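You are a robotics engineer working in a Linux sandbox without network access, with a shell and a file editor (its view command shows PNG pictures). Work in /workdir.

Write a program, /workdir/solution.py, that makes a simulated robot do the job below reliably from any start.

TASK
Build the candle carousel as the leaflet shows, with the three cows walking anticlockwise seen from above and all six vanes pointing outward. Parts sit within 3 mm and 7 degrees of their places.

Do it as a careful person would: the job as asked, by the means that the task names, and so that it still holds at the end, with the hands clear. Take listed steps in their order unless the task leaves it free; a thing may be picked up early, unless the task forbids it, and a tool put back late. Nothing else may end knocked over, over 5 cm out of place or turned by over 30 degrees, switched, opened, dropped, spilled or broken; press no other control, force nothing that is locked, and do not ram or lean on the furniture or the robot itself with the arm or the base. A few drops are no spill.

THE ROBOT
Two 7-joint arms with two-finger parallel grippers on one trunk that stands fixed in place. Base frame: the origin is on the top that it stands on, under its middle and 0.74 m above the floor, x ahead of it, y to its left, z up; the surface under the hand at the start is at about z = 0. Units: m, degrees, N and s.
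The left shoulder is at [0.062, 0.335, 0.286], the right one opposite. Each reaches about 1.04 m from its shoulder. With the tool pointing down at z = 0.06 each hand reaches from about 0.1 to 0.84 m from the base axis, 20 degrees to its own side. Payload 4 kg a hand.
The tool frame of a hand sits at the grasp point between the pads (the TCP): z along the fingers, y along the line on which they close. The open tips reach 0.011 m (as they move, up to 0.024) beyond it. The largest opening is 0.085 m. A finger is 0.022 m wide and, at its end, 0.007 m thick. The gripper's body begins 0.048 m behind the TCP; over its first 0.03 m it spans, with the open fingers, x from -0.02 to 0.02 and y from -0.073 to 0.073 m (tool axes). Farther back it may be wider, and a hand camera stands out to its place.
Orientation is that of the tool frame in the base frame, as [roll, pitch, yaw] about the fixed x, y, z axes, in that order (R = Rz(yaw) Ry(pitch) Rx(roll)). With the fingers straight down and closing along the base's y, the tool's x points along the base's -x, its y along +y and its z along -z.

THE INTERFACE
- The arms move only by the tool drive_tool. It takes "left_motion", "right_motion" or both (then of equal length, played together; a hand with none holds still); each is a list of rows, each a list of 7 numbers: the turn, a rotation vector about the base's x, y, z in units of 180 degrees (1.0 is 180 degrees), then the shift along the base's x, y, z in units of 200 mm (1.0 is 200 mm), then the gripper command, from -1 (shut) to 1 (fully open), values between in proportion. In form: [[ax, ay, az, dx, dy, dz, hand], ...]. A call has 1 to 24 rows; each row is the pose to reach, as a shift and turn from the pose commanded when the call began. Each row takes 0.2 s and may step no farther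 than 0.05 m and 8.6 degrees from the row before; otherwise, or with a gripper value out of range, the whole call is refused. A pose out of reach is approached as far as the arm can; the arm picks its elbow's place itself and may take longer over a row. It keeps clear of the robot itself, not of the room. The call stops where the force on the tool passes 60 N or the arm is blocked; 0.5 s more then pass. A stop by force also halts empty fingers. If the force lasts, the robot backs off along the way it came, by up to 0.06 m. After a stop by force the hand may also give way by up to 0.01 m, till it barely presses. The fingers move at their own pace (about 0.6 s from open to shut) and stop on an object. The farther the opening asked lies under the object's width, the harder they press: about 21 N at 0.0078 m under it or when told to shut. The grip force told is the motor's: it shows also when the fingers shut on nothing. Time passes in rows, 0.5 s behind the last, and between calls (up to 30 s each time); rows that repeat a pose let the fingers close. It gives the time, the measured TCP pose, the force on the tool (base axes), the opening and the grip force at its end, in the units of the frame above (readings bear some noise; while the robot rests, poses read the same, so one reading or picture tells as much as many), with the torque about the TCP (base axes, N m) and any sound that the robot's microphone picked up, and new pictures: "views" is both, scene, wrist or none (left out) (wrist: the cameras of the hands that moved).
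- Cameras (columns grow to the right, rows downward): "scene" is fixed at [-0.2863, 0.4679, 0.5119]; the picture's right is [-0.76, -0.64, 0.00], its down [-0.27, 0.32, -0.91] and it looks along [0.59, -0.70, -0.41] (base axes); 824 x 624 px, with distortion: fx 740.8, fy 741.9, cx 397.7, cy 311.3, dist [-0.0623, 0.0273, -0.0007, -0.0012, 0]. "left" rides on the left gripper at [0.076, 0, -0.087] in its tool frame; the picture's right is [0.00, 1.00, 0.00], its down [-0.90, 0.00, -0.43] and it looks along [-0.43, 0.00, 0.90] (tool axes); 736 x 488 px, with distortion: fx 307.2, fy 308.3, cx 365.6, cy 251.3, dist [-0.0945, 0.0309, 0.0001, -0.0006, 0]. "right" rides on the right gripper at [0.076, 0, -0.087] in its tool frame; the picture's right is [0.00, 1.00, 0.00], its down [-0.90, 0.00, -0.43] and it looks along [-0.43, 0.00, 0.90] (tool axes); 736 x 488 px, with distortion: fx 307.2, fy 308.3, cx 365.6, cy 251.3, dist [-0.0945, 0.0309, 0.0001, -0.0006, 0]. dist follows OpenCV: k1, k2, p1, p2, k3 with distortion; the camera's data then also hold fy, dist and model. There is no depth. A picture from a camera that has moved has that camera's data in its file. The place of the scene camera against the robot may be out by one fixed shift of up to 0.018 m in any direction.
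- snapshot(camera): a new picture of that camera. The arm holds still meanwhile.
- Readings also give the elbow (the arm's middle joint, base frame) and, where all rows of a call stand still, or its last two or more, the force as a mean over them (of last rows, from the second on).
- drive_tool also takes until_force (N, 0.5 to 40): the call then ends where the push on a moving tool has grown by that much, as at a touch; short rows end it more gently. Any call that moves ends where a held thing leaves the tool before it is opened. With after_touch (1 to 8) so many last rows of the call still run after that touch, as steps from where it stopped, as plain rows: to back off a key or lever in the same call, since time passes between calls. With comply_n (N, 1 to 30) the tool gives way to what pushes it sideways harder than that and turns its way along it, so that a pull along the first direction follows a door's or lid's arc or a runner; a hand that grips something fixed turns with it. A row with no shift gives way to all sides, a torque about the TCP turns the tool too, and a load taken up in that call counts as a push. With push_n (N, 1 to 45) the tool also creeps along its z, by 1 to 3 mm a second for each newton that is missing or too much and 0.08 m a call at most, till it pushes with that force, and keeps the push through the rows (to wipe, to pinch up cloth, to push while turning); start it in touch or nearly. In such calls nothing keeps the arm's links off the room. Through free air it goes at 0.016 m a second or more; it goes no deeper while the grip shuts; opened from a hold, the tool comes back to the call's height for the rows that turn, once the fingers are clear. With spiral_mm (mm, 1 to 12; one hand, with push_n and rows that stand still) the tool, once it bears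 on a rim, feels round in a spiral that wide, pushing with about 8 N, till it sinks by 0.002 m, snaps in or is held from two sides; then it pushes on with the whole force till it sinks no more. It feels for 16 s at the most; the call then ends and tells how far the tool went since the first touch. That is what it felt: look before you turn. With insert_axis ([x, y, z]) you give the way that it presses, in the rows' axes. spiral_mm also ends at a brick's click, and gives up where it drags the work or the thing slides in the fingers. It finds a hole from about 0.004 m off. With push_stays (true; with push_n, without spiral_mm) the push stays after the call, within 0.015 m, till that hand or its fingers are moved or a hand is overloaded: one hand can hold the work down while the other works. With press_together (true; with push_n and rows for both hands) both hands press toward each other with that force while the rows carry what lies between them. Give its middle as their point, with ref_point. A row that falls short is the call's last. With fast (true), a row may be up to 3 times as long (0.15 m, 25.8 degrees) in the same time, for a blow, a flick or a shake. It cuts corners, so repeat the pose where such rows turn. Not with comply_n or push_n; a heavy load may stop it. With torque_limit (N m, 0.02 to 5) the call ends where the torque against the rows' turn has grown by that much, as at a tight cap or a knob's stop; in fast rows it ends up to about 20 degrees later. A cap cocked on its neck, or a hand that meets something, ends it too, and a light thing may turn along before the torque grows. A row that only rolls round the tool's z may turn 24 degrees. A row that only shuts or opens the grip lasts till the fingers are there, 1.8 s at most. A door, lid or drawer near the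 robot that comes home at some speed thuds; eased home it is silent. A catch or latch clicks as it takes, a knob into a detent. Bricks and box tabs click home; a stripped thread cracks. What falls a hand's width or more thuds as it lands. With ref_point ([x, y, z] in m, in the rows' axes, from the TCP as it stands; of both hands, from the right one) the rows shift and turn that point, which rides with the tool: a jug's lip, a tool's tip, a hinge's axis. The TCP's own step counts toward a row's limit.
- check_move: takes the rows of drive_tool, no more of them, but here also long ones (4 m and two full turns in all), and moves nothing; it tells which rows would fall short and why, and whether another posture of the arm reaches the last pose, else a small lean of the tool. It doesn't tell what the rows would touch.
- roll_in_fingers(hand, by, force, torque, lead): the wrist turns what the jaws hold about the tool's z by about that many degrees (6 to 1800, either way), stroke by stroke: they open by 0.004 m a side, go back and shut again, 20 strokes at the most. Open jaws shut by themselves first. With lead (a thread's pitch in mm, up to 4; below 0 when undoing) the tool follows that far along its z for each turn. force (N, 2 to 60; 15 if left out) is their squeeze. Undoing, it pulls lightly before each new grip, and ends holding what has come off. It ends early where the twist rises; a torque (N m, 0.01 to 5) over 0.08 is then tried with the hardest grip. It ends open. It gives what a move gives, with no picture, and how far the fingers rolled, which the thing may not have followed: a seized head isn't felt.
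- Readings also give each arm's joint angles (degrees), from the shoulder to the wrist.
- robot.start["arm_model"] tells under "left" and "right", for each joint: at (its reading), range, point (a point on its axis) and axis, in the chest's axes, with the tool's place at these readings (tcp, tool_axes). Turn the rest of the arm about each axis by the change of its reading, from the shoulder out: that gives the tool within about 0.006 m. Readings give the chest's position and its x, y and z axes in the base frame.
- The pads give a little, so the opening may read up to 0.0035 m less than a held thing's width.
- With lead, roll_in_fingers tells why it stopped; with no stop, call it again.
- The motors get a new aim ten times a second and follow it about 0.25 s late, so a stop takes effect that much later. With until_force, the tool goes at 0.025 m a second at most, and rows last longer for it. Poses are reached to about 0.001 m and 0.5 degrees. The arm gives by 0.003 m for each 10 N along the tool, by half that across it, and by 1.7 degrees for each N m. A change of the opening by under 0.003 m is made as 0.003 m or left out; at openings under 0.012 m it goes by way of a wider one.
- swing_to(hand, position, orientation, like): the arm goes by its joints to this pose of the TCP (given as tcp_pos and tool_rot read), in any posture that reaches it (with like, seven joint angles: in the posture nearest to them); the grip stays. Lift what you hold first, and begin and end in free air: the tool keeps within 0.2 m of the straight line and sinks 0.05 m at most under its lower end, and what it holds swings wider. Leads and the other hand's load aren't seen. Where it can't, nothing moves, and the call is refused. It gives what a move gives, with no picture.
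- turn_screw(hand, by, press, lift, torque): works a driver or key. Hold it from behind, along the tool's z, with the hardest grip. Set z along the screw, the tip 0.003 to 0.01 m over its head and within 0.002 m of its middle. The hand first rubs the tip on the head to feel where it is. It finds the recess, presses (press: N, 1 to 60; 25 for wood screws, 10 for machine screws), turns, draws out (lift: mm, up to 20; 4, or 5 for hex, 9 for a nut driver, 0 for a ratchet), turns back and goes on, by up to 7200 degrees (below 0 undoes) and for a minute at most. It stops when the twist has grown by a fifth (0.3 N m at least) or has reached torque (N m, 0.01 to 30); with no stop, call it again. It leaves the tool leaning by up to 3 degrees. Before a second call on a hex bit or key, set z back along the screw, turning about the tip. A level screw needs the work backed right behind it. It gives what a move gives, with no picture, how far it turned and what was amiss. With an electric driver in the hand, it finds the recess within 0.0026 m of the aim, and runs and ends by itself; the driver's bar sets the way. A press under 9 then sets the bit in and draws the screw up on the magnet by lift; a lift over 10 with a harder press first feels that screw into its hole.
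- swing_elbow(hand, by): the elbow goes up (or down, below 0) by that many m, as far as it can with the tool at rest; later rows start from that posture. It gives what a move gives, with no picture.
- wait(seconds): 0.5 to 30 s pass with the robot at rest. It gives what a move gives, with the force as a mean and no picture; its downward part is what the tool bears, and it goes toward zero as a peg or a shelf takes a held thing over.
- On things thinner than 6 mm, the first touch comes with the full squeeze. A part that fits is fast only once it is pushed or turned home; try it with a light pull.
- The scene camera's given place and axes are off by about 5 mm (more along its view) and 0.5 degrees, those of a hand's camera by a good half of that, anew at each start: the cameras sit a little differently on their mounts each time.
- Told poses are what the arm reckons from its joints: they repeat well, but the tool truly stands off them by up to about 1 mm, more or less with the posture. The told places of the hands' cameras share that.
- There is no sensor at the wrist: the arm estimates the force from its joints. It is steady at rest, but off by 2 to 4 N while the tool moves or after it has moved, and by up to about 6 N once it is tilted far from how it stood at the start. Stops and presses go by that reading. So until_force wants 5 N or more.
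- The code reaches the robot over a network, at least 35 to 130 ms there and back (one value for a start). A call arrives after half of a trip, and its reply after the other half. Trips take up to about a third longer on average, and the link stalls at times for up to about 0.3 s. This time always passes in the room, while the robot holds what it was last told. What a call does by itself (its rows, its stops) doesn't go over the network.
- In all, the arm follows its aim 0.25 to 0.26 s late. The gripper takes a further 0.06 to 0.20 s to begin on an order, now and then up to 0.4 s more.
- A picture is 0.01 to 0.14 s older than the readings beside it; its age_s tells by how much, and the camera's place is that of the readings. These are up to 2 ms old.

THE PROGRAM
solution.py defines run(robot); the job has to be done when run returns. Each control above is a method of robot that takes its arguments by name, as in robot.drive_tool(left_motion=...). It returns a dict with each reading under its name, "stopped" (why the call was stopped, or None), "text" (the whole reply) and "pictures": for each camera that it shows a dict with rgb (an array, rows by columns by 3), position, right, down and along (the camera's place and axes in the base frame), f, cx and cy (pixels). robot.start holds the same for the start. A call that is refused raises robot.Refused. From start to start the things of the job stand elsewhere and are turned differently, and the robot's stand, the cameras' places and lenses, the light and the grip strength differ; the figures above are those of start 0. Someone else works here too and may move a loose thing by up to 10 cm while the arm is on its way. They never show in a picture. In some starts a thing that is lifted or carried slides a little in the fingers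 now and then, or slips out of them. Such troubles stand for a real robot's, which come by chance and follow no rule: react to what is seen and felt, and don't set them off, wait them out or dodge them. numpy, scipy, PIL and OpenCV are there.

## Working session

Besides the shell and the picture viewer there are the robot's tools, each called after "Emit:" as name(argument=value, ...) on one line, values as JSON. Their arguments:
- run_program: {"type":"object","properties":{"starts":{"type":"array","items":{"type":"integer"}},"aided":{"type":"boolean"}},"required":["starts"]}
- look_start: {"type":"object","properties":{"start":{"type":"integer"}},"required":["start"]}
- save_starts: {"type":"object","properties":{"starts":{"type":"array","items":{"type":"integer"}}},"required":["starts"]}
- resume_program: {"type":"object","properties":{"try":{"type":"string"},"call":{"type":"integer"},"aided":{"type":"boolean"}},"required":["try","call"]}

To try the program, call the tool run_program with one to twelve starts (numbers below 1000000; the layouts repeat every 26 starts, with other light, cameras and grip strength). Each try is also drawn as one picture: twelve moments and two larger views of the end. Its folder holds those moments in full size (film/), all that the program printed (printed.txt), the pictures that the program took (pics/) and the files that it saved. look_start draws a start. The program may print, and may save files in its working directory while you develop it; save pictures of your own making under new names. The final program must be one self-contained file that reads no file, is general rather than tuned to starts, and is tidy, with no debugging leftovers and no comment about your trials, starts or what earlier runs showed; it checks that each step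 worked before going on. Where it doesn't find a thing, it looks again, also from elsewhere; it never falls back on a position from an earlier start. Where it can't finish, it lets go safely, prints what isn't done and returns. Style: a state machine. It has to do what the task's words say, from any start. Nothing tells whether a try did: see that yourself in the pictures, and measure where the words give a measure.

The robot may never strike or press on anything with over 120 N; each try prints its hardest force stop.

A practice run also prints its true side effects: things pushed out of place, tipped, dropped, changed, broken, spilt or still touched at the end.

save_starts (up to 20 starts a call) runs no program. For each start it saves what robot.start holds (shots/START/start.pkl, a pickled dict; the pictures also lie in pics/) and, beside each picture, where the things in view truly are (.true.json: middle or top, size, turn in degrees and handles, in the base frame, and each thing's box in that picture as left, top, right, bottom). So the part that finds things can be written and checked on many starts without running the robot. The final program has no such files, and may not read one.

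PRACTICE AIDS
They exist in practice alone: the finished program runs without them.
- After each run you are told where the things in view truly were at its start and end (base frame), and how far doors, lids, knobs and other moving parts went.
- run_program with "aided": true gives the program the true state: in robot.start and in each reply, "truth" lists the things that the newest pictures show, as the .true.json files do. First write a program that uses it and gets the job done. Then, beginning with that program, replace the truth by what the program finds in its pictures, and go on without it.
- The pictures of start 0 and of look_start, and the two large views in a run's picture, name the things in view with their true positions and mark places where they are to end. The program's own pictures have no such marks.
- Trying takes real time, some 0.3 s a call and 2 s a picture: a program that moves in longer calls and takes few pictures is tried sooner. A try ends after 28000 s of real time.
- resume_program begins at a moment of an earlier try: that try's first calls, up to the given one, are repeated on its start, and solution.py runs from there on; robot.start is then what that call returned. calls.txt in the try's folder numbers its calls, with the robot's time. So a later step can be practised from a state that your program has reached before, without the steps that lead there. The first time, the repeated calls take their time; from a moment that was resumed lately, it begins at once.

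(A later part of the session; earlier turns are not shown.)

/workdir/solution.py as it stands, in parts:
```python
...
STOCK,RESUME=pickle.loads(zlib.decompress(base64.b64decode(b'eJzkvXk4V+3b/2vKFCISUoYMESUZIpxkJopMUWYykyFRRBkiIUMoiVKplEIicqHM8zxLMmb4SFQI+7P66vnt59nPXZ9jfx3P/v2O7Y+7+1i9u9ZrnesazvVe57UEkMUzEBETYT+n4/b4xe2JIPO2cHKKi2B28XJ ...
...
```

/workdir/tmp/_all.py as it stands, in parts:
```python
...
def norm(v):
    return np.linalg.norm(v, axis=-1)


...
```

```bash
cd /workdir && cat dev/x_dev.py dev/build.py dev/t_hard.py dev/t_fake.py dev/draw.py dev/lib.py
```

```text
# development hooks: logging, stored surveys, saved states
import base64,pickle,time,zlib
np.set_printoptions(precision=2,suppress=True,linewidth=200)
KINDS={k.name:k for k in list(globals().values()) if isinstance(k,Kind)}
SEATS=[s for st in STEPS for s in st]
_log=open('log.txt','w');_calls=open('calls.pkl','wb');_t0=time.time();_B=[None];_n=[0]
def LOG(*a):
    print(f"[{_n[0]} {_B[0].link.reading['clock']:.0f}s {time.time()-_t0:.0f}r]",*a,file=_log,flush=True)
_call=Link.call
def call(self,name,**k):
    try: r=_call(self,name,**k)
    except Trouble as t:
        LOG('  REFUSED',name,k,t,[np.degrees(h.joints) for h in _B[0].hands]);raise
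    _n[0]+=1;pickle.dump((_n[0],name,k,{a:v for a,v in r.items() if a!='pictures'}),_calls);_calls.flush()
    if name=='snapshot':
        h=[h for h in _B[0].hands if h.side==k['camera']][0]
        pickle.dump(dict(side=h.side,reading={k:v for k,v in self.reading.items() if k not in('pictures','text')},state=state_of(_B[0]),picture=r['pictures'][h.side]),open(f'snap{_n[0]:04d}.pkl','wb'))
    if r.get('stopped'): LOG('  STOPPED',name,r['stopped'],k.get('like',''),[np.degrees(h.joints) for h in _B[0].hands] if name=='swing_to' else '')
    return r
Link.call=call
def rel(a,b):
    t=inverse(b)@a;return '('+' '.join(f'{x:.1f}' for x in t[:3,3]*1e3)+' / '+' '.join(f'{x:.1f}' for x in np.degrees(rotation_vector(t)))+')'
_sight=Builder.sight
def sight(self,hand,part,*a):
    p=part.place;_in[0]=[]
    try: return _sight(self,hand,part,*a)
    finally: LOG('  sight',part.kind.name,rel(part.place,p),*_in[0]);_in[0]=None
Builder.sight=sight
_track=track;_in=[None]
def track(things,*a):
    _track(things,*a)
    if _in[0] is not None: _in[0].append(f's{things[0].support:.2f}/c{things[0].cover:.2f}')
_measure=Builder.measure
def measure(self,part,hands,seat=None,afresh=True):
    p,q=part.place,seat and self.scene.parent(seat).place
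    try: _measure(self,part,hands,seat,afresh)
    finally: LOG('  measure' if afresh else '   fine',len(hands),part.kind.name,rel(part.place,p),f's{part.support:.2f}/c{part.cover:.2f}',*(('parent',rel(self.scene.parent(seat).place,q),f's{self.scene.parent(seat).support:.2f} | off',rel(part.place@inverse(self.plan.same),self.scene.goal(seat))) if seat else ()))
Builder.measure=measure
_enter=Builder.enter
def enter(self,gate,aside):
    r=_enter(self,gate,aside);LOG('  ENTER',self.holder.part.kind.name,gate,aside*1e3,'IN' if r else 'rim',rel(self.holder.part.place@inverse(self.plan.same),self.scene.goal(self.plan.seat)));return r
Builder.enter=enter
_drive=Arm.drive;_low=[None]
def drive(self,targets,**o):
    r=_drive(self,targets,**o)
    if _low[0] is not None:
        pl=_B[0].plan;g=_B[0].scene.goal(pl.seat)@pl.same if isinstance(pl,Fitting) else pl.place
        LOG('   step',(self.part.place[:3,3]-g[:3,3])*1e3,'lag',(self.tool[:3,3]-self.aim[:3,3])*1e3,'F',self.read('wrist_force')-_low[0])
    return r
Arm.drive=drive
_lower=Hand.lower
def lower(self,*a):
    _low[0]=self.read('wrist_force') if STEPLOG else None
    try: return _lower(self,*a)
    finally: _low[0]=None
Hand.lower=lower;STEPLOG=True
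def state_of(b):
    sc=b.scene;ix=sc.things.index
    return dict(wall=sc.wall,things=[(t.kind.name,t.place) for t in sc.things],built={SEATS.index(s):ix(t) for s,t in sc.built.items()},
      lens=[h.lens.offset for h in b.hands],flags={k:getattr(b,k) for k in('to_build','surveyed','passes','setbacks')},tones=[h.lens.table_tone for h in b.hands],
      hands=[dict(part=ix(h.part) if h.part else None,grasp=h.grasp.columns if h.grasp else None,opening=h.opening,aim=h.aim) for h in b.hands])
def restore(b,d):
    sc=b.scene;sc.wall=d['wall'];sc.things=[Thing(KINDS[n],T) for n,T in d['things']];sc.built={SEATS[i]:sc.things[j] for i,j in d.get('built',{}).items()}
    b.__dict__.update(d.get('flags',{}))
    for h,o,t in zip(b.hands,d['lens'],d['tones']): h.lens.offset,h.lens.table_tone=o,t
    for h,x in zip(b.hands,d.get('hands',())):
        h.opening,h.aim=x['opening'],x['aim']
        if x['part'] is not None: h.part,h.grasp=sc.things[x['part']],Grasps(*x['grasp']);h.load=h.part.kind.solids.at(inverse(h.grasp.tools[0]))
def describe(p):
    if p is None: return ''
    g=p.grasp;s=f'cost {p.cost:.2f} w{g.widths[0]*1e3:.0f} o{g.openings[0]*1e3:.0f} z{g.tools[0][:3,2]} x{g.tools[0][:3,0]} tip{apply(g.tools[0],tip_reach(g.widths[0])*Z)*1e3}'
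    if isinstance(p,Pick): s=f'{p.hand.side} {p.part.kind.name}{"" if p.to_build else " ASIDE"} at {p.part.middle*1e3} up{p.part.place[2,:3]} '+s
    if isinstance(p,Fitting): s=f'seat {SEATS.index(p.seat)} '+s
    return s
def wrap(name):
    f=getattr(Builder,name)
    def g(self):
        LOG(name.upper(),describe(self.plan) if name in('pick','pass_on','carry') else '')
        if name in('choose','examine','survey','recover','finish'):
            pickle.dump(dict(state_of(self),name=name,n=_n[0],reading={k:v for k,v in self.link.reading.items() if k not in('pictures','text')}),open(f'state{_n[0]:04d}.pkl','wb'))
        try: return f(self)
        except Trouble as t: LOG('TROUBLE',t);raise
    setattr(Builder,name,g)
for _s in ('survey','choose','pick','examine','pass_on','carry','insert','release','lay_down','recover','finish','give_up'):
    if hasattr(Builder,_s): wrap(_s)
def DEV_SKIP(robot): return ()
def run(robot):
    if RESUME:
        st=dict(RESUME['reading']);st.update(robot.start);st['pictures']={s:dict(RESUME['lenses'][s],rgb=np.zeros((488,736,3),'u1')) for s in('left','right')}
        class R:
            start=st;Refused=robot.Refused
            def __getattr__(s,n): return getattr(robot,n)
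        b=_B[0]=Builder(R());restore(b,RESUME);_n[0]=RESUME['n'];state=getattr(b,RESUME['name'])
    else:
        b=_B[0]=Builder(robot);key=np.r_[robot.start['left_tcp_pos'],robot.start['right_tcp_pos']]
        d=min(STOCK,key=lambda d:norm(d['key']-key),default=None)
        if d and norm(d['key']-key)<.002: restore(b,d);state=b.choose
        else: state=b.survey
    for k in DEV_SKIP(robot): [st.clear() for st in STEPS if st and st[0].kind.name==k]
    global MOST_TROUBLES;MOST_TROUBLES=globals().get('DEV_TROUBLES',6)
    b.run(state);LOG('END',len(b.scene.built));print('built',len(b.scene.built),'troubles',b.troubles,'calls',_n[0],f'real {time.time()-_t0:.0f}')
# build.py            -> final program
# build.py dev [stock] [resume=path] [extra files]
import glob,sys,pickle,base64,zlib
src=''.join(open(f).read() for f in sorted(glob.glob('/workdir/src/*.py')))
args=sys.argv[1:]
if args[:1]==['dev']:
    stock=[pickle.load(open(f'/workdir/tmp/stock{s}.pkl','rb')) for s in range(26)] if 'stock' in args else []
    resume=None
    for a in args:
        if a.startswith('resume='):
            resume=pickle.load(open(a[7:],'rb'));p=pickle.load(open('/workdir/shots/0/start.pkl','rb'))['pictures']
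            resume['lenses']={s:{k:v for k,v in p[s].items() if k!='rgb'} for s in('left','right')}
    src+='\n\nimport base64,pickle,zlib\nSTOCK,RESUME=pickle.loads(zlib.decompress(base64.b64decode(%r)))\n'%base64.b64encode(zlib.compress(pickle.dumps((stock,resume))))
    src+=open('/workdir/dev/x_dev.py').read()
for f in args:
    if f.endswith('.py'): src+='\n\n'+open(f).read()
open('/workdir/solution.py','w').write(src); compile(src,'solution.py','exec')
__name__='x';exec(open('/workdir/dev/t_fake.py').read())
def fresh(s):
    b=_B[0]=Builder(FakeRobot(s));restore(b,STOCK[s])
    for h in b.hands: b.link.robot.q[h.side]=h.parked()
    b.link.reading.update(b.link.robot.reply());return b
if sys.argv[0].endswith('t_hard.py'):
  for s in map(int,sys.argv[1:]):
    b=fresh(s);sc=b.scene;allt=list(sc.things);fixed=[t for t in allt if t.kind not in PARTS];out=[]
    car=[];sc.things=list(fixed)
    for seat in SEATS: sc.things.append(Thing(seat.kind,sc.goal(seat)));car.append(sc.things[-1])
    for p in [t for t in allt if t.kind in PARTS]:
        sc.things=fixed+[p];a=b.planner.pick(p,False)
        last=[k for k,t in enumerate(car) if t.kind is p.kind][-1]
        sc.things=fixed+[p]+car[:last];c=b.planner.pick(p,False) if p.kind in (COW,VANE,HUB,CROSSBAR) else a
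        if not a or a.cost>4 or not c: out.append(f"{p.kind.name}({p.middle[0]*1e3:.0f},{p.middle[1]*1e3:.0f},{p.middle[2]*1e3:.0f}){'XXX' if not a else f'{a.cost:.1f}'}{'' if c else 'd'}")
    print(s,f'wall {sc.wall*1e3:.0f}',*out,flush=True)
# plan-only rehearsal with the kinematic robot: vision and contact are stubbed
import os,sys
def setup(s):
    global _log,_calls
    os.makedirs(f'/workdir/tmp/fake/start{s}',exist_ok=True);os.chdir(f'/workdir/tmp/fake/start{s}');os.system('rm -f *.pkl');_log=open('log.txt','w');_calls=open('calls.pkl','wb');_n[0]=0
os.chdir('/workdir/tmp/fake')
exec(open('/workdir/dev/lib.py').read());exec(open('/workdir/dev/fake.py').read())
STOCK=[pickle.load(open(f'/workdir/tmp/stock{s}.pkl','rb')) for s in range(26)];RESUME=None
exec(open('/workdir/dev/x_dev.py').read());_log=sys.stdout;DEV_TROUBLES=1;MOST_PICKS=26
Hand.look=lambda s:None
Builder.sight=lambda *a:None
Builder.measure=lambda *a:None
Scene.take_stock=lambda *a:None
def shut(s,g): s.set_fingers(0);s.link.robot.w[s.side]=g.widths[0];s.link.reading[s.side+'_gripper_width']=g.widths[0]
Hand.shut=shut
def lower(h,most,firm):
    pl=_B[0].plan;g=_B[0].scene.goal(pl.seat)@pl.same if isinstance(pl,Fitting) else pl.place
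    h.slide(shift(-min(most,h.part.place[2,3]-g[2,3]+(.0015 if isinstance(pl,Fitting) else .001))*Z)@h.aim)
Hand.lower=lower
if __name__=='__main__':
  for s in map(int,sys.argv[1:]):
    setup(s);print('==',s,end=' ');t=time.time();_t0=t
    try: run(FakeRobot(s))
    except Exception as e:
        import traceback;traceback.print_exc()
    L=open('log.txt').read();print('    picks',L.count('PICK'),'aside',L.count('ASIDE'),'passes',L.count('PASS_ON'),'lay',L.count('LAY_DOWN'),flush=True)
exec(open('/workdir/dev/crop.py').read())
_L={}
def mkview(d,side=None,width=.085,lens=None):
    if lens is None:
        k=(round(d['f'],3),round(d['cx'],3),side); lens=_L.setdefault(k,None) or Lens(d); _L[k]=lens
    tool=pic_pose(d)@inverse(CAMERA)
    return View(lens,d,finger_solids(width).grown(.003).at(tool))
def overlay(v,things,c,half,N=480,gamma=.75,edges=True,img=None):
    """crop round c with the visible edge points of things [(shape,pose)]"""
    (u,),(z,)=v.project(np.array([c])); r=half*v.lens.focal/max(z,.03); k=N/2/r
    M=np.array([[k,0,N/2-k*u[0]],[0,k,N/2-k*u[1]]]); im=cv2.warpAffine((v.rgb if img is None else img)[:,:,::-1],M,(N,N),flags=cv2.INTER_CUBIC)
    im=(255*(im/255.)**gamma).astype(np.uint8)
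    for i,(s,T) in enumerate(things if edges else []):
        e=Edges(v,s,T,things[:i]+things[i+1:],2,1.5); t,w=e.match(np.zeros(len(e.points)),.6)
        for p,ww in zip(e.pixels,w):
            q=np.rint(8*(M[:,:2]@p+M[:,2])).astype(int); cv2.circle(im,tuple(q.tolist()),8,(0,255,0) if ww>.5 else (255,80,255),-1,cv2.LINE_AA,3)
    return im
def calls(run):
    f=open(f'/workdir/runs/{run}/calls.pkl','rb');o=[]
    while True:
        try:o.append(pickle.load(f))
        except EOFError:return o
def snap(run,n):
    """view, things, data of a saved snapshot"""
    d=pickle.load(open(f'/workdir/runs/{run}/snap{n:04d}.pkl','rb'));st=d['state'];i=int(d['side']=='right')
    class R: start=dict(load_start(0),**d['reading'])
    b=Builder(R);K={k.name:k for k in list(globals().values()) if isinstance(k,Kind)}
    b.scene.things=[Thing(K[n],T) for n,T in st['things']];h=b.hands[i];h.lens.offset,h.lens.table_tone=st['lens'][i],st['tones'][i]
    b.link.call=lambda *a,**k:{'pictures':{d['side']:d['picture']}}
    return h.look(),b.scene.things,d
def snaps(run): return [int(f[-8:-4]) for f in sorted(glob.glob(f'/workdir/runs/{run}/snap*.pkl'))]
def show(run,ns,half=.06,N=480,cols=4,centre=None,edges=True,later=True):
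    ims=[];al=snaps(run)
    for n in ns:
        v,th,d=snap(run,n);held=[h['part'] for h in d['state']['hands'] if h['part'] is not None]
        tool=v.told@inverse(CAMERA);c=centre if centre is not None else th[held[0]].middle if held else min((t.middle for t in th if t.kind in PARTS),key=lambda m:norm(m-apply(tool,.06*Z)))
        img=v.rgb.copy();m=v.range<v.project(c)[1]+.005;img[m]=(img[m]*.75+[0,0,50]).astype('u1')
        im=overlay(v,[(t.shape,t.place) for t in th if norm(t.middle-c)<.13 and t.kind is not LEAFLET],c,half,N,edges=edges,img=img);cv2.putText(im,f"{n} {d['side']}",(5,18),0,.6,(0,255,255),2);ims.append(im)
    grid(ims,min(cols,len(ims)))
import glob,json,pickle,sys,time,os
_src=''.join(open(f).read() for f in sorted(glob.glob('/workdir/src/*.py')))
open('/workdir/tmp/_all.py','w').write(_src)
exec(compile(_src,'/workdir/tmp/_all.py','exec'))
np.set_printoptions(precision=4,suppress=True,linewidth=200)
def load_start(s): return pickle.load(open(f'/workdir/shots/{s%26}/start.pkl','rb'))
def load_pic(path):
    d=json.load(open(path[:-4]+'.json')); d['rgb']=cv2.imread(path)[:,:,::-1].copy(); return d
def pic_pose(d): return frame(d['along'],np.array(d['right']),d['position'])
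def proj(d,pts):
    c=apply(inverse(pic_pose(d)),pts); x,y=c[:,0]/c[:,2],c[:,1]/c[:,2]; r=x*x+y*y; k=d['dist']
    g=1+k[0]*r+k[1]*r*r
    return np.stack([d['f']*(x*g+2*k[2]*x*y+k[3]*(r+2*x*x))+d['cx'],d['fy']*(y*g+k[2]*(r+2*y*y)+2*k[3]*x*y)+d['cy']],1),c[:,2]
def ray(d,uv):
    K=np.array([[d['f'],0,d['cx']],[0,d['fy'],d['cy']],[0,0,1]]); n=cv2.undistortPoints(np.array([[uv]],float),K,np.array(d['dist'],float))[0,0]
    T=pic_pose(d); return T[:3,3],unit(T[:3,:3]@[n[0],n[1],1])
def triang(obs):
    A=np.zeros((3,3));b=np.zeros(3)
    for d,uv in obs:
        o,r=ray(d,uv); M=np.eye(3)-np.outer(r,r); A+=M; b+=M@o
    return np.linalg.solve(A,b)
def onplane(d,uv,z=0):
    o,r=ray(d,uv); return o+r*(z-o[2])/r[2]
def survey_pics(s):
    return [load_pic(f) for f in sorted(glob.glob(f'/workdir/runs/00[678]_start{s}/pics/*.png')) if '000_' not in f]
def survey_files(s):
    return [f for f in sorted(glob.glob(f'/workdir/runs/00[678]_start{s}/pics/*.png')) if '000_' not in f]
def truth(s):
    return json.load(open(f'/workdir/shots/{s%26}/pics/000_scene.true.json'))['things']
```

```bash
cd /workdir && cat > tmp/x_skip.py <<'EOF'
DEV_TROUBLES=5
def DEV_SKIP(robot):
    key=np.r_[robot.start['left_tcp_pos'],robot.start['right_tcp_pos']]
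    s=int(np.argmin([norm(d['key']-key) for d in STOCK]))
    return {1:('cow',),7:('cow','pillar','candle'),14:('cow','pillar','candle','crossbar'),15:('cow','pillar','candle','crossbar')}.get(s,())
EOF
grep -n "Kind(" src/d_parts.py | cut -c1-150; python3 dev/build.py dev stock tmp/x_skip.py && echo built
```

```text
42:BASE = Kind("base", [(DARK, prism(polygon(83, 12), 0, BASE_TOP))],
49:PLATTER = Kind("platter", [(LIGHT, prism(circle(49.85, 48), 0, PLATTER_TOP)),
54:COW = Kind("cow", [(HIDE, sideways([(-18.7, 12.3), (10.4, 12.3), (10.4, 28), (-16.7, 28), (-18.7, 26)], 5.75)),
64:PILLAR = Kind("pillar", [(LIGHT, lathe(*profile)) for profile in (
70:CANDLE = Kind("candle", [(RED, lathe((7, -12), (7, 49.5), (6.4, 52), (4.8, 54), (2, 54.6)))], solids=column(7, -12, 56), symmetry=0,
73:CROSSBAR = Kind("crossbar", [(DARK, prism(oblong(82, 12, 5.3), 0, 12))],
78:HUB = Kind("hub", [(RED, prism(polygon(27, 6), 0, HUB_TOP))],
83:VANE = Kind("vane", [(LIGHT, cuboid(-4.9, 33.5, -4.8, 4.8, 0, 12.4)), (LIGHT, cuboid(-3, 3, -3, 3, -8.6, 0)),
91:RACK = Kind("vane rack", [(BROWN, prism(oblong(32, 178, 6.5), 0, TRAY_TOP))], symmetry=2)
92:CANDLE_TRAY = Kind("candle tray", [(BROWN, prism(oblong(62.6, 60, 6.5), 0, TRAY_TOP))], symmetry=2)
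93:PILLAR_TRAY = Kind("pillar tray", [(BROWN, prism(oblong(50, 23, 6.5), 0, TRAY_TOP))], symmetry=2)
94:STAND = Kind("platter stand", [(BROWN, prism(oblong(35, 35, 6.5), 0, TRAY_TOP))], [hole(3.25, 8, 0, 0, TRAY_TOP)], symmetry=4)
95:FRAME = Kind("lantern frame", [(BROWN, apply(turn(Z, a), cuboid(24, 56.5, -56.5, 24, 0, 11.8))) for a in range(0, 360, 90)], symmetry=4)
96:PANE_RACK = Kind("pane rack", [(BROWN, prism(oblong(100, 45, 6.5), 0, 27))], symmetry=2, solids=join([
98:LEAFLET = Kind("leaflet", [(WHITE, sideways([(0, 0), (160, 277), (160, 0)], 208))],
built
```

Emit:
run_program(starts=[0,5,1,7,14,15])

```text
start 0: the program ran to its end; ended at 1641 s after 1066 calls; force stops 0; side effects: none; picture: runs/016_start0/film.png
truly, at the start (base frame, m): carousel base middle [0.292, -0.096, 0.009], turned -92.0 degrees; carousel platter middle [0.295, 0.171, 0.084], turned -106.0 degrees; wooden cow middle [0.391, -0.397, 0.02], turned 27.0 degrees; wooden cow middle [0.168, -0.295, 0.016], turned -176.0 degrees; wooden cow middle [0.353, 0.017, 0.007], turned -49.0 degrees; carousel pillar middle [0.41, -0.244, 0.082], turned -90.0 degrees; carousel candle middle [0.233, -0.302, 0.045], turned -90.0 degrees; carousel pillar middle [0.41, -0.3, 0.082], turned -90.0 degrees; carousel candle middle [0.293, -0.301, 0.045], turned -90.0 degrees; carousel crossbar middle [0.338, 0.145, 0.006], turned -80.0 degrees; carousel hub middle [0.106, -0.077, 0.013], turned -100.0 degrees; carousel vane middle [0.444, 0.142, 0.029], turned 0.0 degrees; carousel vane middle [0.426, 0.218, 0.01], turned -169.0 degrees; carousel vane middle [0.439, -0.034, 0.029], turned -169.0 degrees; carousel vane middle [0.183, -0.119, 0.01], turned 76.0 degrees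; carousel vane middle [0.444, -0.11, 0.029], turned 0.0 degrees
truly, at the end (base frame, m): carousel base middle [0.292, -0.097, 0.009], turned -92.0 degrees; carousel platter middle [0.292, -0.097, 0.087], turned -153.0 degrees; wooden cow middle [0.276, -0.123, 0.044], turned -32.0 degrees; wooden cow middle [0.277, -0.07, 0.044], turned -152.0 degrees; wooden cow middle [0.323, -0.097, 0.044], turned 87.0 degrees; carousel pillar middle [0.29, -0.166, 0.076], turned -91.0 degrees; carousel candle middle [0.361, -0.099, 0.039], turned -3.0 degrees; carousel pillar middle [0.295, -0.028, 0.076], turned 179.0 degrees; carousel candle middle [0.223, -0.094, 0.039], turned -92.0 degrees; carousel crossbar middle [0.292, -0.097, 0.139], turned -92.0 degrees; carousel hub middle [0.292, -0.097, 0.167], turned -93.0 degrees; carousel vane middle [0.245, -0.121, 0.183], turned -153.0 degrees; carousel vane middle [0.426, 0.218, 0.01], turned -169.0 degrees; carousel vane middle [0.248, -0.068, 0.183], turned 147.0 degrees; carousel vane middle [0.183, -0.119, 0.01], turned 76.0 degrees; carousel vane middle [0.337, -0.126, 0.183], turned -33.0 degrees
Setback: the vane does not sit in its place.
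Setback: no cow can be reached.
Setback: no cow can be reached.
Setback: the cow is not where it was expected.
Setback: the cow is not where it was expected.
Not built in: 3 x cow, 2 x vane
built 11 troubles 5 calls 1064 real 1812

start 5: the program ran to its end; ended at 1128 s after 984 calls; force stops 0; side effects: none; picture: runs/016_start5/film.png
truly, at the start (base frame, m): carousel base middle [0.282, -0.08, 0.009], turned -90.0 degrees; carousel platter middle [0.117, 0.162, 0.077], turned -116.0 degrees; wooden cow middle [0.229, -0.302, 0.02], turned -143.0 degrees; wooden cow middle [0.473, -0.385, 0.02], turned -128.0 degrees; wooden cow middle [0.194, -0.121, 0.02], turned 118.0 degrees; carousel pillar middle [0.434, -0.251, 0.082], turned -88.0 degrees; carousel candle middle [0.297, -0.298, 0.045], turned -90.0 degrees; carousel pillar middle [0.436, -0.306, 0.082], turned -88.0 degrees; carousel candle middle [0.357, -0.298, 0.045], turned -90.0 degrees; carousel crossbar middle [0.337, 0.163, 0.006], turned -102.0 degrees; carousel hub middle [0.095, -0.025, 0.013], turned 174.0 degrees; carousel vane middle [0.462, 0.2, 0.01], turned -164.0 degrees; carousel vane middle [0.252, -0.034, 0.023], turned -77.0 degrees; carousel vane middle [0.444, 0.016, 0.029], turned 0.0 degrees; carousel vane middle [0.443, -0.047, 0.029], turned 0.0 degrees; carousel vane middle [0.421, -0.152, 0.029], turned 15.0 degrees
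truly, at the end (base frame, m): carousel base middle [0.258, 0.124, 0.009], turned -70.0 degrees; carousel platter middle [0.258, 0.124, 0.087], turned 60.0 degrees; wooden cow middle [0.25, 0.088, 0.04], turned -12.0 degrees; wooden cow middle [0.44, 0.277, 0.02], turned 58.0 degrees; wooden cow middle [0.364, 0.219, 0.02], turned 30.0 degrees; carousel pillar middle [0.281, 0.059, 0.076], turned -150.0 degrees; carousel candle middle [0.193, 0.1, 0.039], turned -68.0 degrees; carousel pillar middle [0.234, 0.189, 0.076], turned -36.0 degrees; carousel candle middle [0.322, 0.148, 0.039], turned -36.0 degrees; carousel crossbar middle [0.361, 0.117, 0.006], turned -71.0 degrees; carousel hub middle [0.095, -0.025, 0.013], turned 174.0 degrees; carousel vane middle [0.462, 0.2, 0.01], turned -164.0 degrees; carousel vane middle [0.122, -0.185, 0.007], turned -73.0 degrees; carousel vane middle [0.444, 0.016, 0.029], turned 0.0 degrees; carousel vane middle [0.444, -0.047, 0.029], turned 0.0 degrees; carousel vane middle [0.421, -0.152, 0.029], turned 15.0 degrees
Setback: the crossbar slipped in the right hand.
Setback: the cow cannot be made out.
Setback: the cow cannot be made out.
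Setback: the left hand met something.
Setback: the left hand met something.
Not built in: 3 x cow, 1 x crossbar, 1 x hub, 6 x vane
built 5 troubles 5 calls 983 real 1410

start 1: the program ran to its end; ended at 1486 s after 924 calls; force stops 0; side effects: none; picture: runs/016_start1/film.png
truly, at the start (base frame, m): carousel base middle [0.282, -0.08, 0.009], turned -90.0 degrees; carousel platter middle [0.32, 0.11, 0.077], turned -58.0 degrees; wooden cow middle [0.338, -0.182, 0.016], turned 161.0 degrees; wooden cow middle [0.211, -0.211, 0.02], turned -163.0 degrees; wooden cow middle [0.36, -0.401, 0.02], turned 25.0 degrees; carousel pillar middle [0.436, -0.27, 0.082], turned -85.0 degrees; carousel candle middle [0.297, -0.298, 0.045], turned -90.0 degrees; carousel pillar middle [0.442, -0.326, 0.082], turned -85.0 degrees; carousel candle middle [0.357, -0.298, 0.045], turned -90.0 degrees; carousel crossbar middle [0.439, 0.231, 0.006], turned 32.0 degrees; carousel hub middle [0.146, 0.043, 0.013], turned -74.0 degrees; carousel vane middle [0.476, 0.22, 0.017], turned -43.0 degrees; carousel vane middle [0.377, -0.036, 0.007], turned 88.0 degrees; carousel vane middle [0.16, 0.182, 0.01], turned 87.0 degrees; carousel vane middle [0.443, -0.047, 0.029], turned 0.0 degrees; carousel vane middle [0.443, -0.11, 0.029], turned 0.0 degrees
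truly, at the end (base frame, m): carousel base middle [0.282, -0.08, 0.009], turned -90.0 degrees; carousel platter middle [0.282, -0.08, 0.087], turned -90.0 degrees; wooden cow middle [0.338, -0.182, 0.016], turned 161.0 degrees; wooden cow middle [0.211, -0.211, 0.02], turned -163.0 degrees; wooden cow middle [0.36, -0.401, 0.02], turned 25.0 degrees; carousel pillar middle [0.282, -0.011, 0.076], turned 36.0 degrees; carousel candle middle [0.213, -0.08, 0.039], turned -119.0 degrees; carousel pillar middle [0.282, -0.149, 0.076], turned -27.0 degrees; carousel candle middle [0.351, -0.08, 0.039], turned -120.0 degrees; carousel crossbar middle [0.282, -0.08, 0.139], turned 90.0 degrees; carousel hub middle [0.282, -0.08, 0.167], turned -31.0 degrees; carousel vane middle [0.328, -0.053, 0.182], turned 29.0 degrees; carousel vane middle [0.236, -0.105, 0.184], turned -151.0 degrees; carousel vane middle [0.327, -0.106, 0.185], turned -31.0 degrees; carousel vane middle [0.237, -0.051, 0.181], turned 149.0 degrees; carousel vane middle [0.283, -0.026, 0.181], turned 89.0 degrees
Setback: no vane can be reached.
Setback: no crossbar can be reached.
Setback: no pillar was found.
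Setback: the pillar is not where it was expected.
Setback: the pillar is not where it was expected.
Not built in: 2 x pillar, 1 x crossbar, 1 x vane
built 9 troubles 5 calls 922 real 1560

start 7: the program ran to its end; ended at 679 s after 358 calls; force stops 0; side effects: none; picture: runs/016_start7/film.png
truly, at the start (base frame, m): carousel base middle [0.276, -0.065, 0.009], turned -96.0 degrees; carousel platter middle [0.161, 0.167, 0.076], turned -144.0 degrees; wooden cow middle [0.162, -0.052, 0.007], turned -68.0 degrees; wooden cow middle [0.327, -0.159, 0.007], turned 18.0 degrees; wooden cow middle [0.216, -0.337, 0.02], turned -32.0 degrees; carousel pillar middle [0.436, -0.284, 0.082], turned -95.0 degrees; carousel candle middle [0.297, -0.298, 0.045], turned -90.0 degrees; carousel pillar middle [0.431, -0.34, 0.082], turned -95.0 degrees; carousel candle middle [0.357, -0.298, 0.045], turned -90.0 degrees; carousel crossbar middle [0.324, 0.186, 0.006], turned 86.0 degrees; carousel hub middle [0.109, 0.071, 0.013], turned 36.0 degrees; carousel vane middle [0.352, 0.251, 0.016], turned 16.0 degrees; carousel vane middle [0.48, 0.226, 0.01], turned 19.0 degrees; carousel vane middle [0.489, 0.075, 0.011], turned -91.0 degrees; carousel vane middle [0.453, -0.026, 0.029], turned 115.0 degrees; carousel vane middle [0.217, -0.204, 0.01], turned 98.0 degrees
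truly, at the end (base frame, m): carousel base middle [0.276, -0.065, 0.009], turned -96.0 degrees; carousel platter middle [0.276, -0.065, 0.087], turned -155.0 degrees; wooden cow middle [0.162, -0.052, 0.007], turned -68.0 degrees; wooden cow middle [0.327, -0.159, 0.007], turned 18.0 degrees; wooden cow middle [0.216, -0.337, 0.02], turned -32.0 degrees; carousel pillar middle [0.436, -0.284, 0.082], turned -95.0 degrees; carousel candle middle [0.297, -0.298, 0.045], turned -90.0 degrees; carousel pillar middle [0.431, -0.34, 0.082], turned -95.0 degrees; carousel candle middle [0.357, -0.298, 0.045], turned -90.0 degrees; carousel crossbar middle [0.277, -0.065, 0.039], turned 84.0 degrees; carousel hub middle [0.109, 0.071, 0.013], turned 36.0 degrees; carousel vane middle [0.113, -0.163, 0.01], turned 97.0 degrees; carousel vane middle [0.48, 0.226, 0.01], turned 19.0 degrees; carousel vane middle [0.489, 0.075, 0.011], turned -91.0 degrees; carousel vane middle [0.453, -0.026, 0.029], turned 115.0 degrees; carousel vane middle [0.217, -0.204, 0.01], turned 98.0 degrees
Setback: the crossbar cannot be made out.
Setback: no crossbar can be reached.
Setback: no crossbar can be reached.
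Setback: no crossbar can be reached.
Setback: the crossbar is not where it was expected.
Not built in: 1 x crossbar, 1 x hub, 6 x vane
built 1 troubles 5 calls 358 real 598

start 14: the program ran to its end; ended at 1068 s after 635 calls; force stops 0; side effects: none; picture: runs/016_start14/film.png
truly, at the start (base frame, m): carousel base middle [0.282, -0.08, 0.009], turned -90.0 degrees; carousel platter middle [0.127, 0.107, 0.077], turned -4.0 degrees; wooden cow middle [0.242, -0.259, 0.02], turned 50.0 degrees; wooden cow middle [0.137, -0.169, 0.02], turned -153.0 degrees; wooden cow middle [0.228, -0.206, 0.02], turned 5.0 degrees; carousel pillar middle [0.437, -0.308, 0.082], turned -84.0 degrees; carousel candle middle [0.297, -0.298, 0.045], turned -90.0 degrees; carousel pillar middle [0.443, -0.364, 0.082], turned -84.0 degrees; carousel candle middle [0.357, -0.298, 0.045], turned -90.0 degrees; carousel crossbar middle [0.321, 0.134, 0.006], turned -86.0 degrees; carousel hub middle [0.133, -0.006, 0.013], turned -80.0 degrees; carousel vane middle [0.359, 0.114, 0.011], turned -113.0 degrees; carousel vane middle [0.366, 0.023, 0.01], turned -108.0 degrees; carousel vane middle [0.449, -0.024, 0.029], turned 123.0 degrees; carousel vane middle [0.351, -0.392, 0.007], turned -109.0 degrees; carousel vane middle [0.337, 0.225, 0.007], turned 144.0 degrees
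truly, at the end (base frame, m): carousel base middle [0.282, -0.08, 0.009], turned -90.0 degrees; carousel platter middle [0.282, -0.08, 0.087], turned 30.0 degrees; wooden cow middle [0.242, -0.259, 0.02], turned 50.0 degrees; wooden cow middle [0.137, -0.169, 0.02], turned -153.0 degrees; wooden cow middle [0.228, -0.206, 0.02], turned 5.0 degrees; carousel pillar middle [0.437, -0.308, 0.082], turned -84.0 degrees; carousel candle middle [0.297, -0.298, 0.045], turned -90.0 degrees; carousel pillar middle [0.443, -0.364, 0.082], turned -84.0 degrees; carousel candle middle [0.357, -0.298, 0.045], turned -90.0 degrees; carousel crossbar middle [0.42, 0.238, 0.006], turned 4.0 degrees; carousel hub middle [0.282, -0.08, 0.167], turned -30.0 degrees; carousel vane middle [0.282, -0.133, 0.183], turned -90.0 degrees; carousel vane middle [0.236, -0.107, 0.183], turned -150.0 degrees; carousel vane middle [0.282, -0.027, 0.183], turned 90.0 degrees; carousel vane middle [0.236, -0.054, 0.183], turned 150.0 degrees; carousel vane middle [0.328, -0.106, 0.183], turned -30.0 degrees
Setback: the vane does not sit in its place.
Setback: the vane does not sit in its place.
The carousel is built.
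built 8 troubles 2 calls 633 real 1143

start 15: the program ran to its end; ended at 507 s after 298 calls; force stops 0; side effects: none; picture: runs/016_start15/film.png
truly, at the start (base frame, m): carousel base middle [0.282, -0.08, 0.009], turned -90.0 degrees; carousel platter middle [0.128, 0.198, 0.077], turned -143.0 degrees; wooden cow middle [0.259, 0.033, 0.02], turned 176.0 degrees; wooden cow middle [0.482, -0.366, 0.02], turned 134.0 degrees; wooden cow middle [0.345, 0.073, 0.02], turned 12.0 degrees; carousel pillar middle [0.453, -0.236, 0.082], turned -99.0 degrees; carousel candle middle [0.262, -0.323, 0.045], turned -113.0 degrees; carousel pillar middle [0.444, -0.291, 0.082], turned -99.0 degrees; carousel candle middle [0.317, -0.347, 0.045], turned -113.0 degrees; carousel crossbar middle [0.341, 0.166, 0.006], turned 106.0 degrees; carousel hub middle [0.139, -0.013, 0.013], turned -173.0 degrees; carousel vane middle [0.376, 0.182, 0.007], turned 86.0 degrees; carousel vane middle [0.444, 0.079, 0.029], turned 0.0 degrees; carousel vane middle [0.444, 0.016, 0.029], turned 0.0 degrees; carousel vane middle [0.483, 0.241, 0.007], turned 49.0 degrees; carousel vane middle [0.163, -0.127, 0.01], turned -68.0 degrees
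truly, at the end (base frame, m): carousel base middle [0.282, -0.08, 0.009], turned -90.0 degrees; carousel platter middle [0.282, -0.08, 0.087], turned -30.0 degrees; wooden cow middle [0.259, 0.033, 0.02], turned 176.0 degrees; wooden cow middle [0.482, -0.366, 0.02], turned 134.0 degrees; wooden cow middle [0.345, 0.073, 0.02], turned 12.0 degrees; carousel pillar middle [0.453, -0.236, 0.082], turned -99.0 degrees; carousel candle middle [0.262, -0.323, 0.045], turned -113.0 degrees; carousel pillar middle [0.444, -0.291, 0.082], turned -99.0 degrees; carousel candle middle [0.317, -0.347, 0.045], turned -113.0 degrees; carousel crossbar middle [0.341, 0.166, 0.006], turned 106.0 degrees; carousel hub middle [0.282, -0.08, 0.167], turned 151.0 degrees; carousel vane middle [0.376, 0.182, 0.007], turned 86.0 degrees; carousel vane middle [0.236, -0.054, 0.183], turned 151.0 degrees; carousel vane middle [0.328, -0.053, 0.183], turned 31.0 degrees; carousel vane middle [0.483, 0.241, 0.007], turned 49.0 degrees; carousel vane middle [0.283, -0.133, 0.183], turned -89.0 degrees
Setback: the vane slipped in the left hand.
Setback: the vane cannot be made out.
Setback: the vane cannot be made out.
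Setback: the vane cannot be made out.
Setback: the vane slipped in the left hand.
Not built in: 3 x vane
built 5 troubles 5 calls 298 real 604
```

```bash
cd /workdir; grep -E "PICK|PASS_ON|ENTER|TROUBLE|END|LAY_DOWN|SURVEY" runs/016_start0/log.txt | cut -c1-150
```

```text
[0 0s 2r] PICK left platter at [295.65 172.51  91.56] up[-0.18 -0.    0.98] cost 0.64 w8 o22 z[ 0.  0. -1.] x[-1.  0.  0.] tip[  0.   0. 100.]
[52 53s 66r]   ENTER platter 0 [0. 0. 0.] IN (-0.2 0.6 -0.0 / 0.1 0.1 0.1)
[56 56s 84r] PICK right cow at [352.64  16.64   6.84] up[ 0.01 -1.   -0.02] cost 6.52 w35 o49 z[ 0.  1. -0.] x[0. 0. 1.] tip[-3.3  3.   1.4]
[68 90s 108r] PASS_ON cost 5.29 w12 o26 z[-0.71  0.   -0.71] x[-0.71  0.    0.71] tip[-6.12  0.   17.88]
[119 182s 220r]   ENTER cow 0 [0. 0. 0.] IN (0.1 -1.1 0.4 / -0.4 -0.3 0.4)
[123 185s 234r] PICK right cow at [ 391.1  -397.45   20.1 ] up[-0.01 -0.02  1.  ] cost 3.92 w12 o18 z[-0.5   0.   -0.87] x[ 0.87  0.   -0.5 ] tip[-1.1
[169 260s 313r]   ENTER cow 0 [0. 0. 0.] rim (0.0 -0.0 14.2 / 0.6 -0.1 0.5)
[191 275s 334r]   ENTER cow 0 [0. 0. 0.] IN (0.2 -0.6 0.3 / -0.5 -0.2 -0.5)
[195 278s 349r] PICK left cow at [ 168.06 -294.88   16.25] up[-0.91  0.01  0.4 ] cost 9.96 w12 o26 z[1. 0. 0.] x[-0.  0.  1.] tip[-1.  0. 25.]
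[207 304s 371r] PASS_ON cost 9.39 w14 o28 z[0. 0. 1.] x[-1.  0.  0.] tip[-3.   0.   7.4]
[223 338s 415r] PASS_ON cost 5.40 w42 o56 z[ 0.    0.26 -0.97] x[ 0.   -0.97 -0.26] tip[ 2.35  1.55 16.3 ]
[283 430s 522r]   ENTER cow 0 [0. 0. 0.] IN (-0.4 0.1 -0.3 / 0.4 0.2 -0.0)
[287 433s 534r] PICK right pillar at [ 410.76 -300.37   81.67] up[ 0. -0.  1.] cost 0.76 w18 o32 z[ 0.  0. -1.] x[-0.97 -0.26  0.  ] tip[ 0.  0. 95.]
[334 501s 606r]   ENTER pillar 0 [0. 0. 0.] IN (0.6 -0.3 0.1 / -0.2 -0.1 0.4)
[338 504s 613r] PICK left pillar at [ 410.53 -244.15   81.75] up[ 0. -0.  1.] cost 0.95 w18 o32 z[ 0.  0. -1.] x[ 0.26 -0.97  0.  ] tip[ 0.  0. 95.]
[396 575s 689r]   ENTER pillar 0 [0. 0. 0.] IN (0.3 -0.4 0.3 / 0.0 -0.2 0.3)
[400 578s 699r] PICK left candle at [ 233.4  -301.91   44.34] up[-0.  0.  1.] cost 0.86 w14 o28 z[ 0.  0. -1.] x[-0. -1.  0.] tip[ 0.  0. 26.]
[443 634s 763r]   ENTER candle 0 [0. 0. 0.] IN (-0.1 -0.0 1.4 / -0.3 -0.0 0.1)
[447 638s 772r] PICK left candle at [ 293.59 -301.06   44.97] up[0. 0. 1.] cost 0.84 w14 o28 z[ 0.  0. -1.] x[ 0.87 -0.5   0.  ] tip[ 0.  0. 26.]
[493 694s 841r]   ENTER candle 0 [0. 0. 0.] IN (-0.2 0.5 -0.4 / 0.3 0.4 0.2)
[497 697s 847r] PICK left crossbar at [338.34 145.67   6.19] up[-0.  0.  1.] cost 1.43 w24 o38 z[ 0.  0. -1.] x[-1.  0.  0.] tip[0.  0.  2.5]
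[542 743s 904r]   ENTER crossbar 0 [0. 0. 0.] IN (0.3 -1.1 27.4 / -0.1 0.1 -0.2)
[574 763s 950r]   ENTER crossbar 1 [0. 0. 0.] IN (-0.6 -0.3 0.2 / 1.3 0.1 0.3)
[578 766s 956r] PICK left hub at [106.12 -77.32  12.53] up[-0. -0.  1.] cost 0.44 w54 o68 z[ 0.  0. -1.] x[ 0. -1.  0.] tip[ 0.   0.  14.5]
[620 811s 1007r]   ENTER hub 0 [0. 0. 0.] rim (0.2 0.0 15.6 / -0.1 0.1 0.2)
[640 824s 1033r]   ENTER hub 0 [0. 0. 0.] IN (0.3 -0.6 0.7 / -0.1 -0.1 0.5)
[644 827s 1057r] PICK left vane at [ 443.75 -109.56   30.  ] up[-0.  0.  1.] cost 1.15 w10 o24 z[ 0.  0. -1.] x[1. 0. 0.] tip[8.   0.   5.75]
[686 897s 1126r]   ENTER vane 0 [0. 0. 0.] IN (0.9 0.3 0.1 / -0.2 -0.8 -0.3)
[690 900s 1146r] PICK left vane at [439.36 -33.57  30.12] up[0.   0.01 1.  ] cost 1.10 w10 o24 z[ 0.  0. -1.] x[-1.  0.  0.] tip[8.   0.   5.75]
[730 967s 1214r]   ENTER vane 0 [0. 0. 0.] IN (-0.4 0.4 -0.2 / 1.0 -0.1 -0.2)
[734 970s 1233r] PICK left vane at [ 443.76 -172.61   30.09] up[0. 0. 1.] cost 1.64 w10 o24 z[ 0.  0. -1.] x[1. 0. 0.] tip[11.    0.    5.75]
[781 1032s 1299r]   ENTER vane 0 [0. 0. 0.] IN (0.6 -0.3 -0.5 / -0.1 0.1 -0.1)
[785 1035s 1316r] PICK left vane at [444.01 142.74  30.03] up[ 0.   -0.02  1.  ] cost 1.69 w10 o24 z[ 0.  0. -1.] x[1. 0. 0.] tip[11.    0.    3.25]
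[836 1101s 1391r]   ENTER vane 0 [0. 0. 0.] IN (-0.1 1.1 -0.8 / 2.0 -0.3 -0.5)
[840 1104s 1395r] TROUBLE the vane does not sit in its place
[840 1104s 1395r] SURVEY 
[893 1228s 1488r] TROUBLE no cow can be reached
[893 1228s 1488r] SURVEY 
[945 1347s 1582r] TROUBLE no cow can be reached
[945 1347s 1582r] SURVEY 
[994 1462s 1674r] PICK left cow ASIDE at [380.01 328.62 199.27] up[-0.54 -0.4  -0.74] cost 1.16 w12 o26 z[0.87 0.   0.5 ] x[ 0.5   0.   -0.87] tip[ 0.
[997 1478s 1683r] TROUBLE the cow is not where it was expected
[997 1478s 1683r] SURVEY 
[1049 1595s 1787r] PICK right cow ASIDE at [323.02 -95.15  44.49] up[0.09 0.   1.  ] cost 1.98 w42 o56 z[ 0.    0.71 -0.71] x[ 0.   -0.71 -0.71] tip[ 
[1056 1628s 1804r] TROUBLE the cow is not where it was expected
[1064 1641s 1812r] END 11
```

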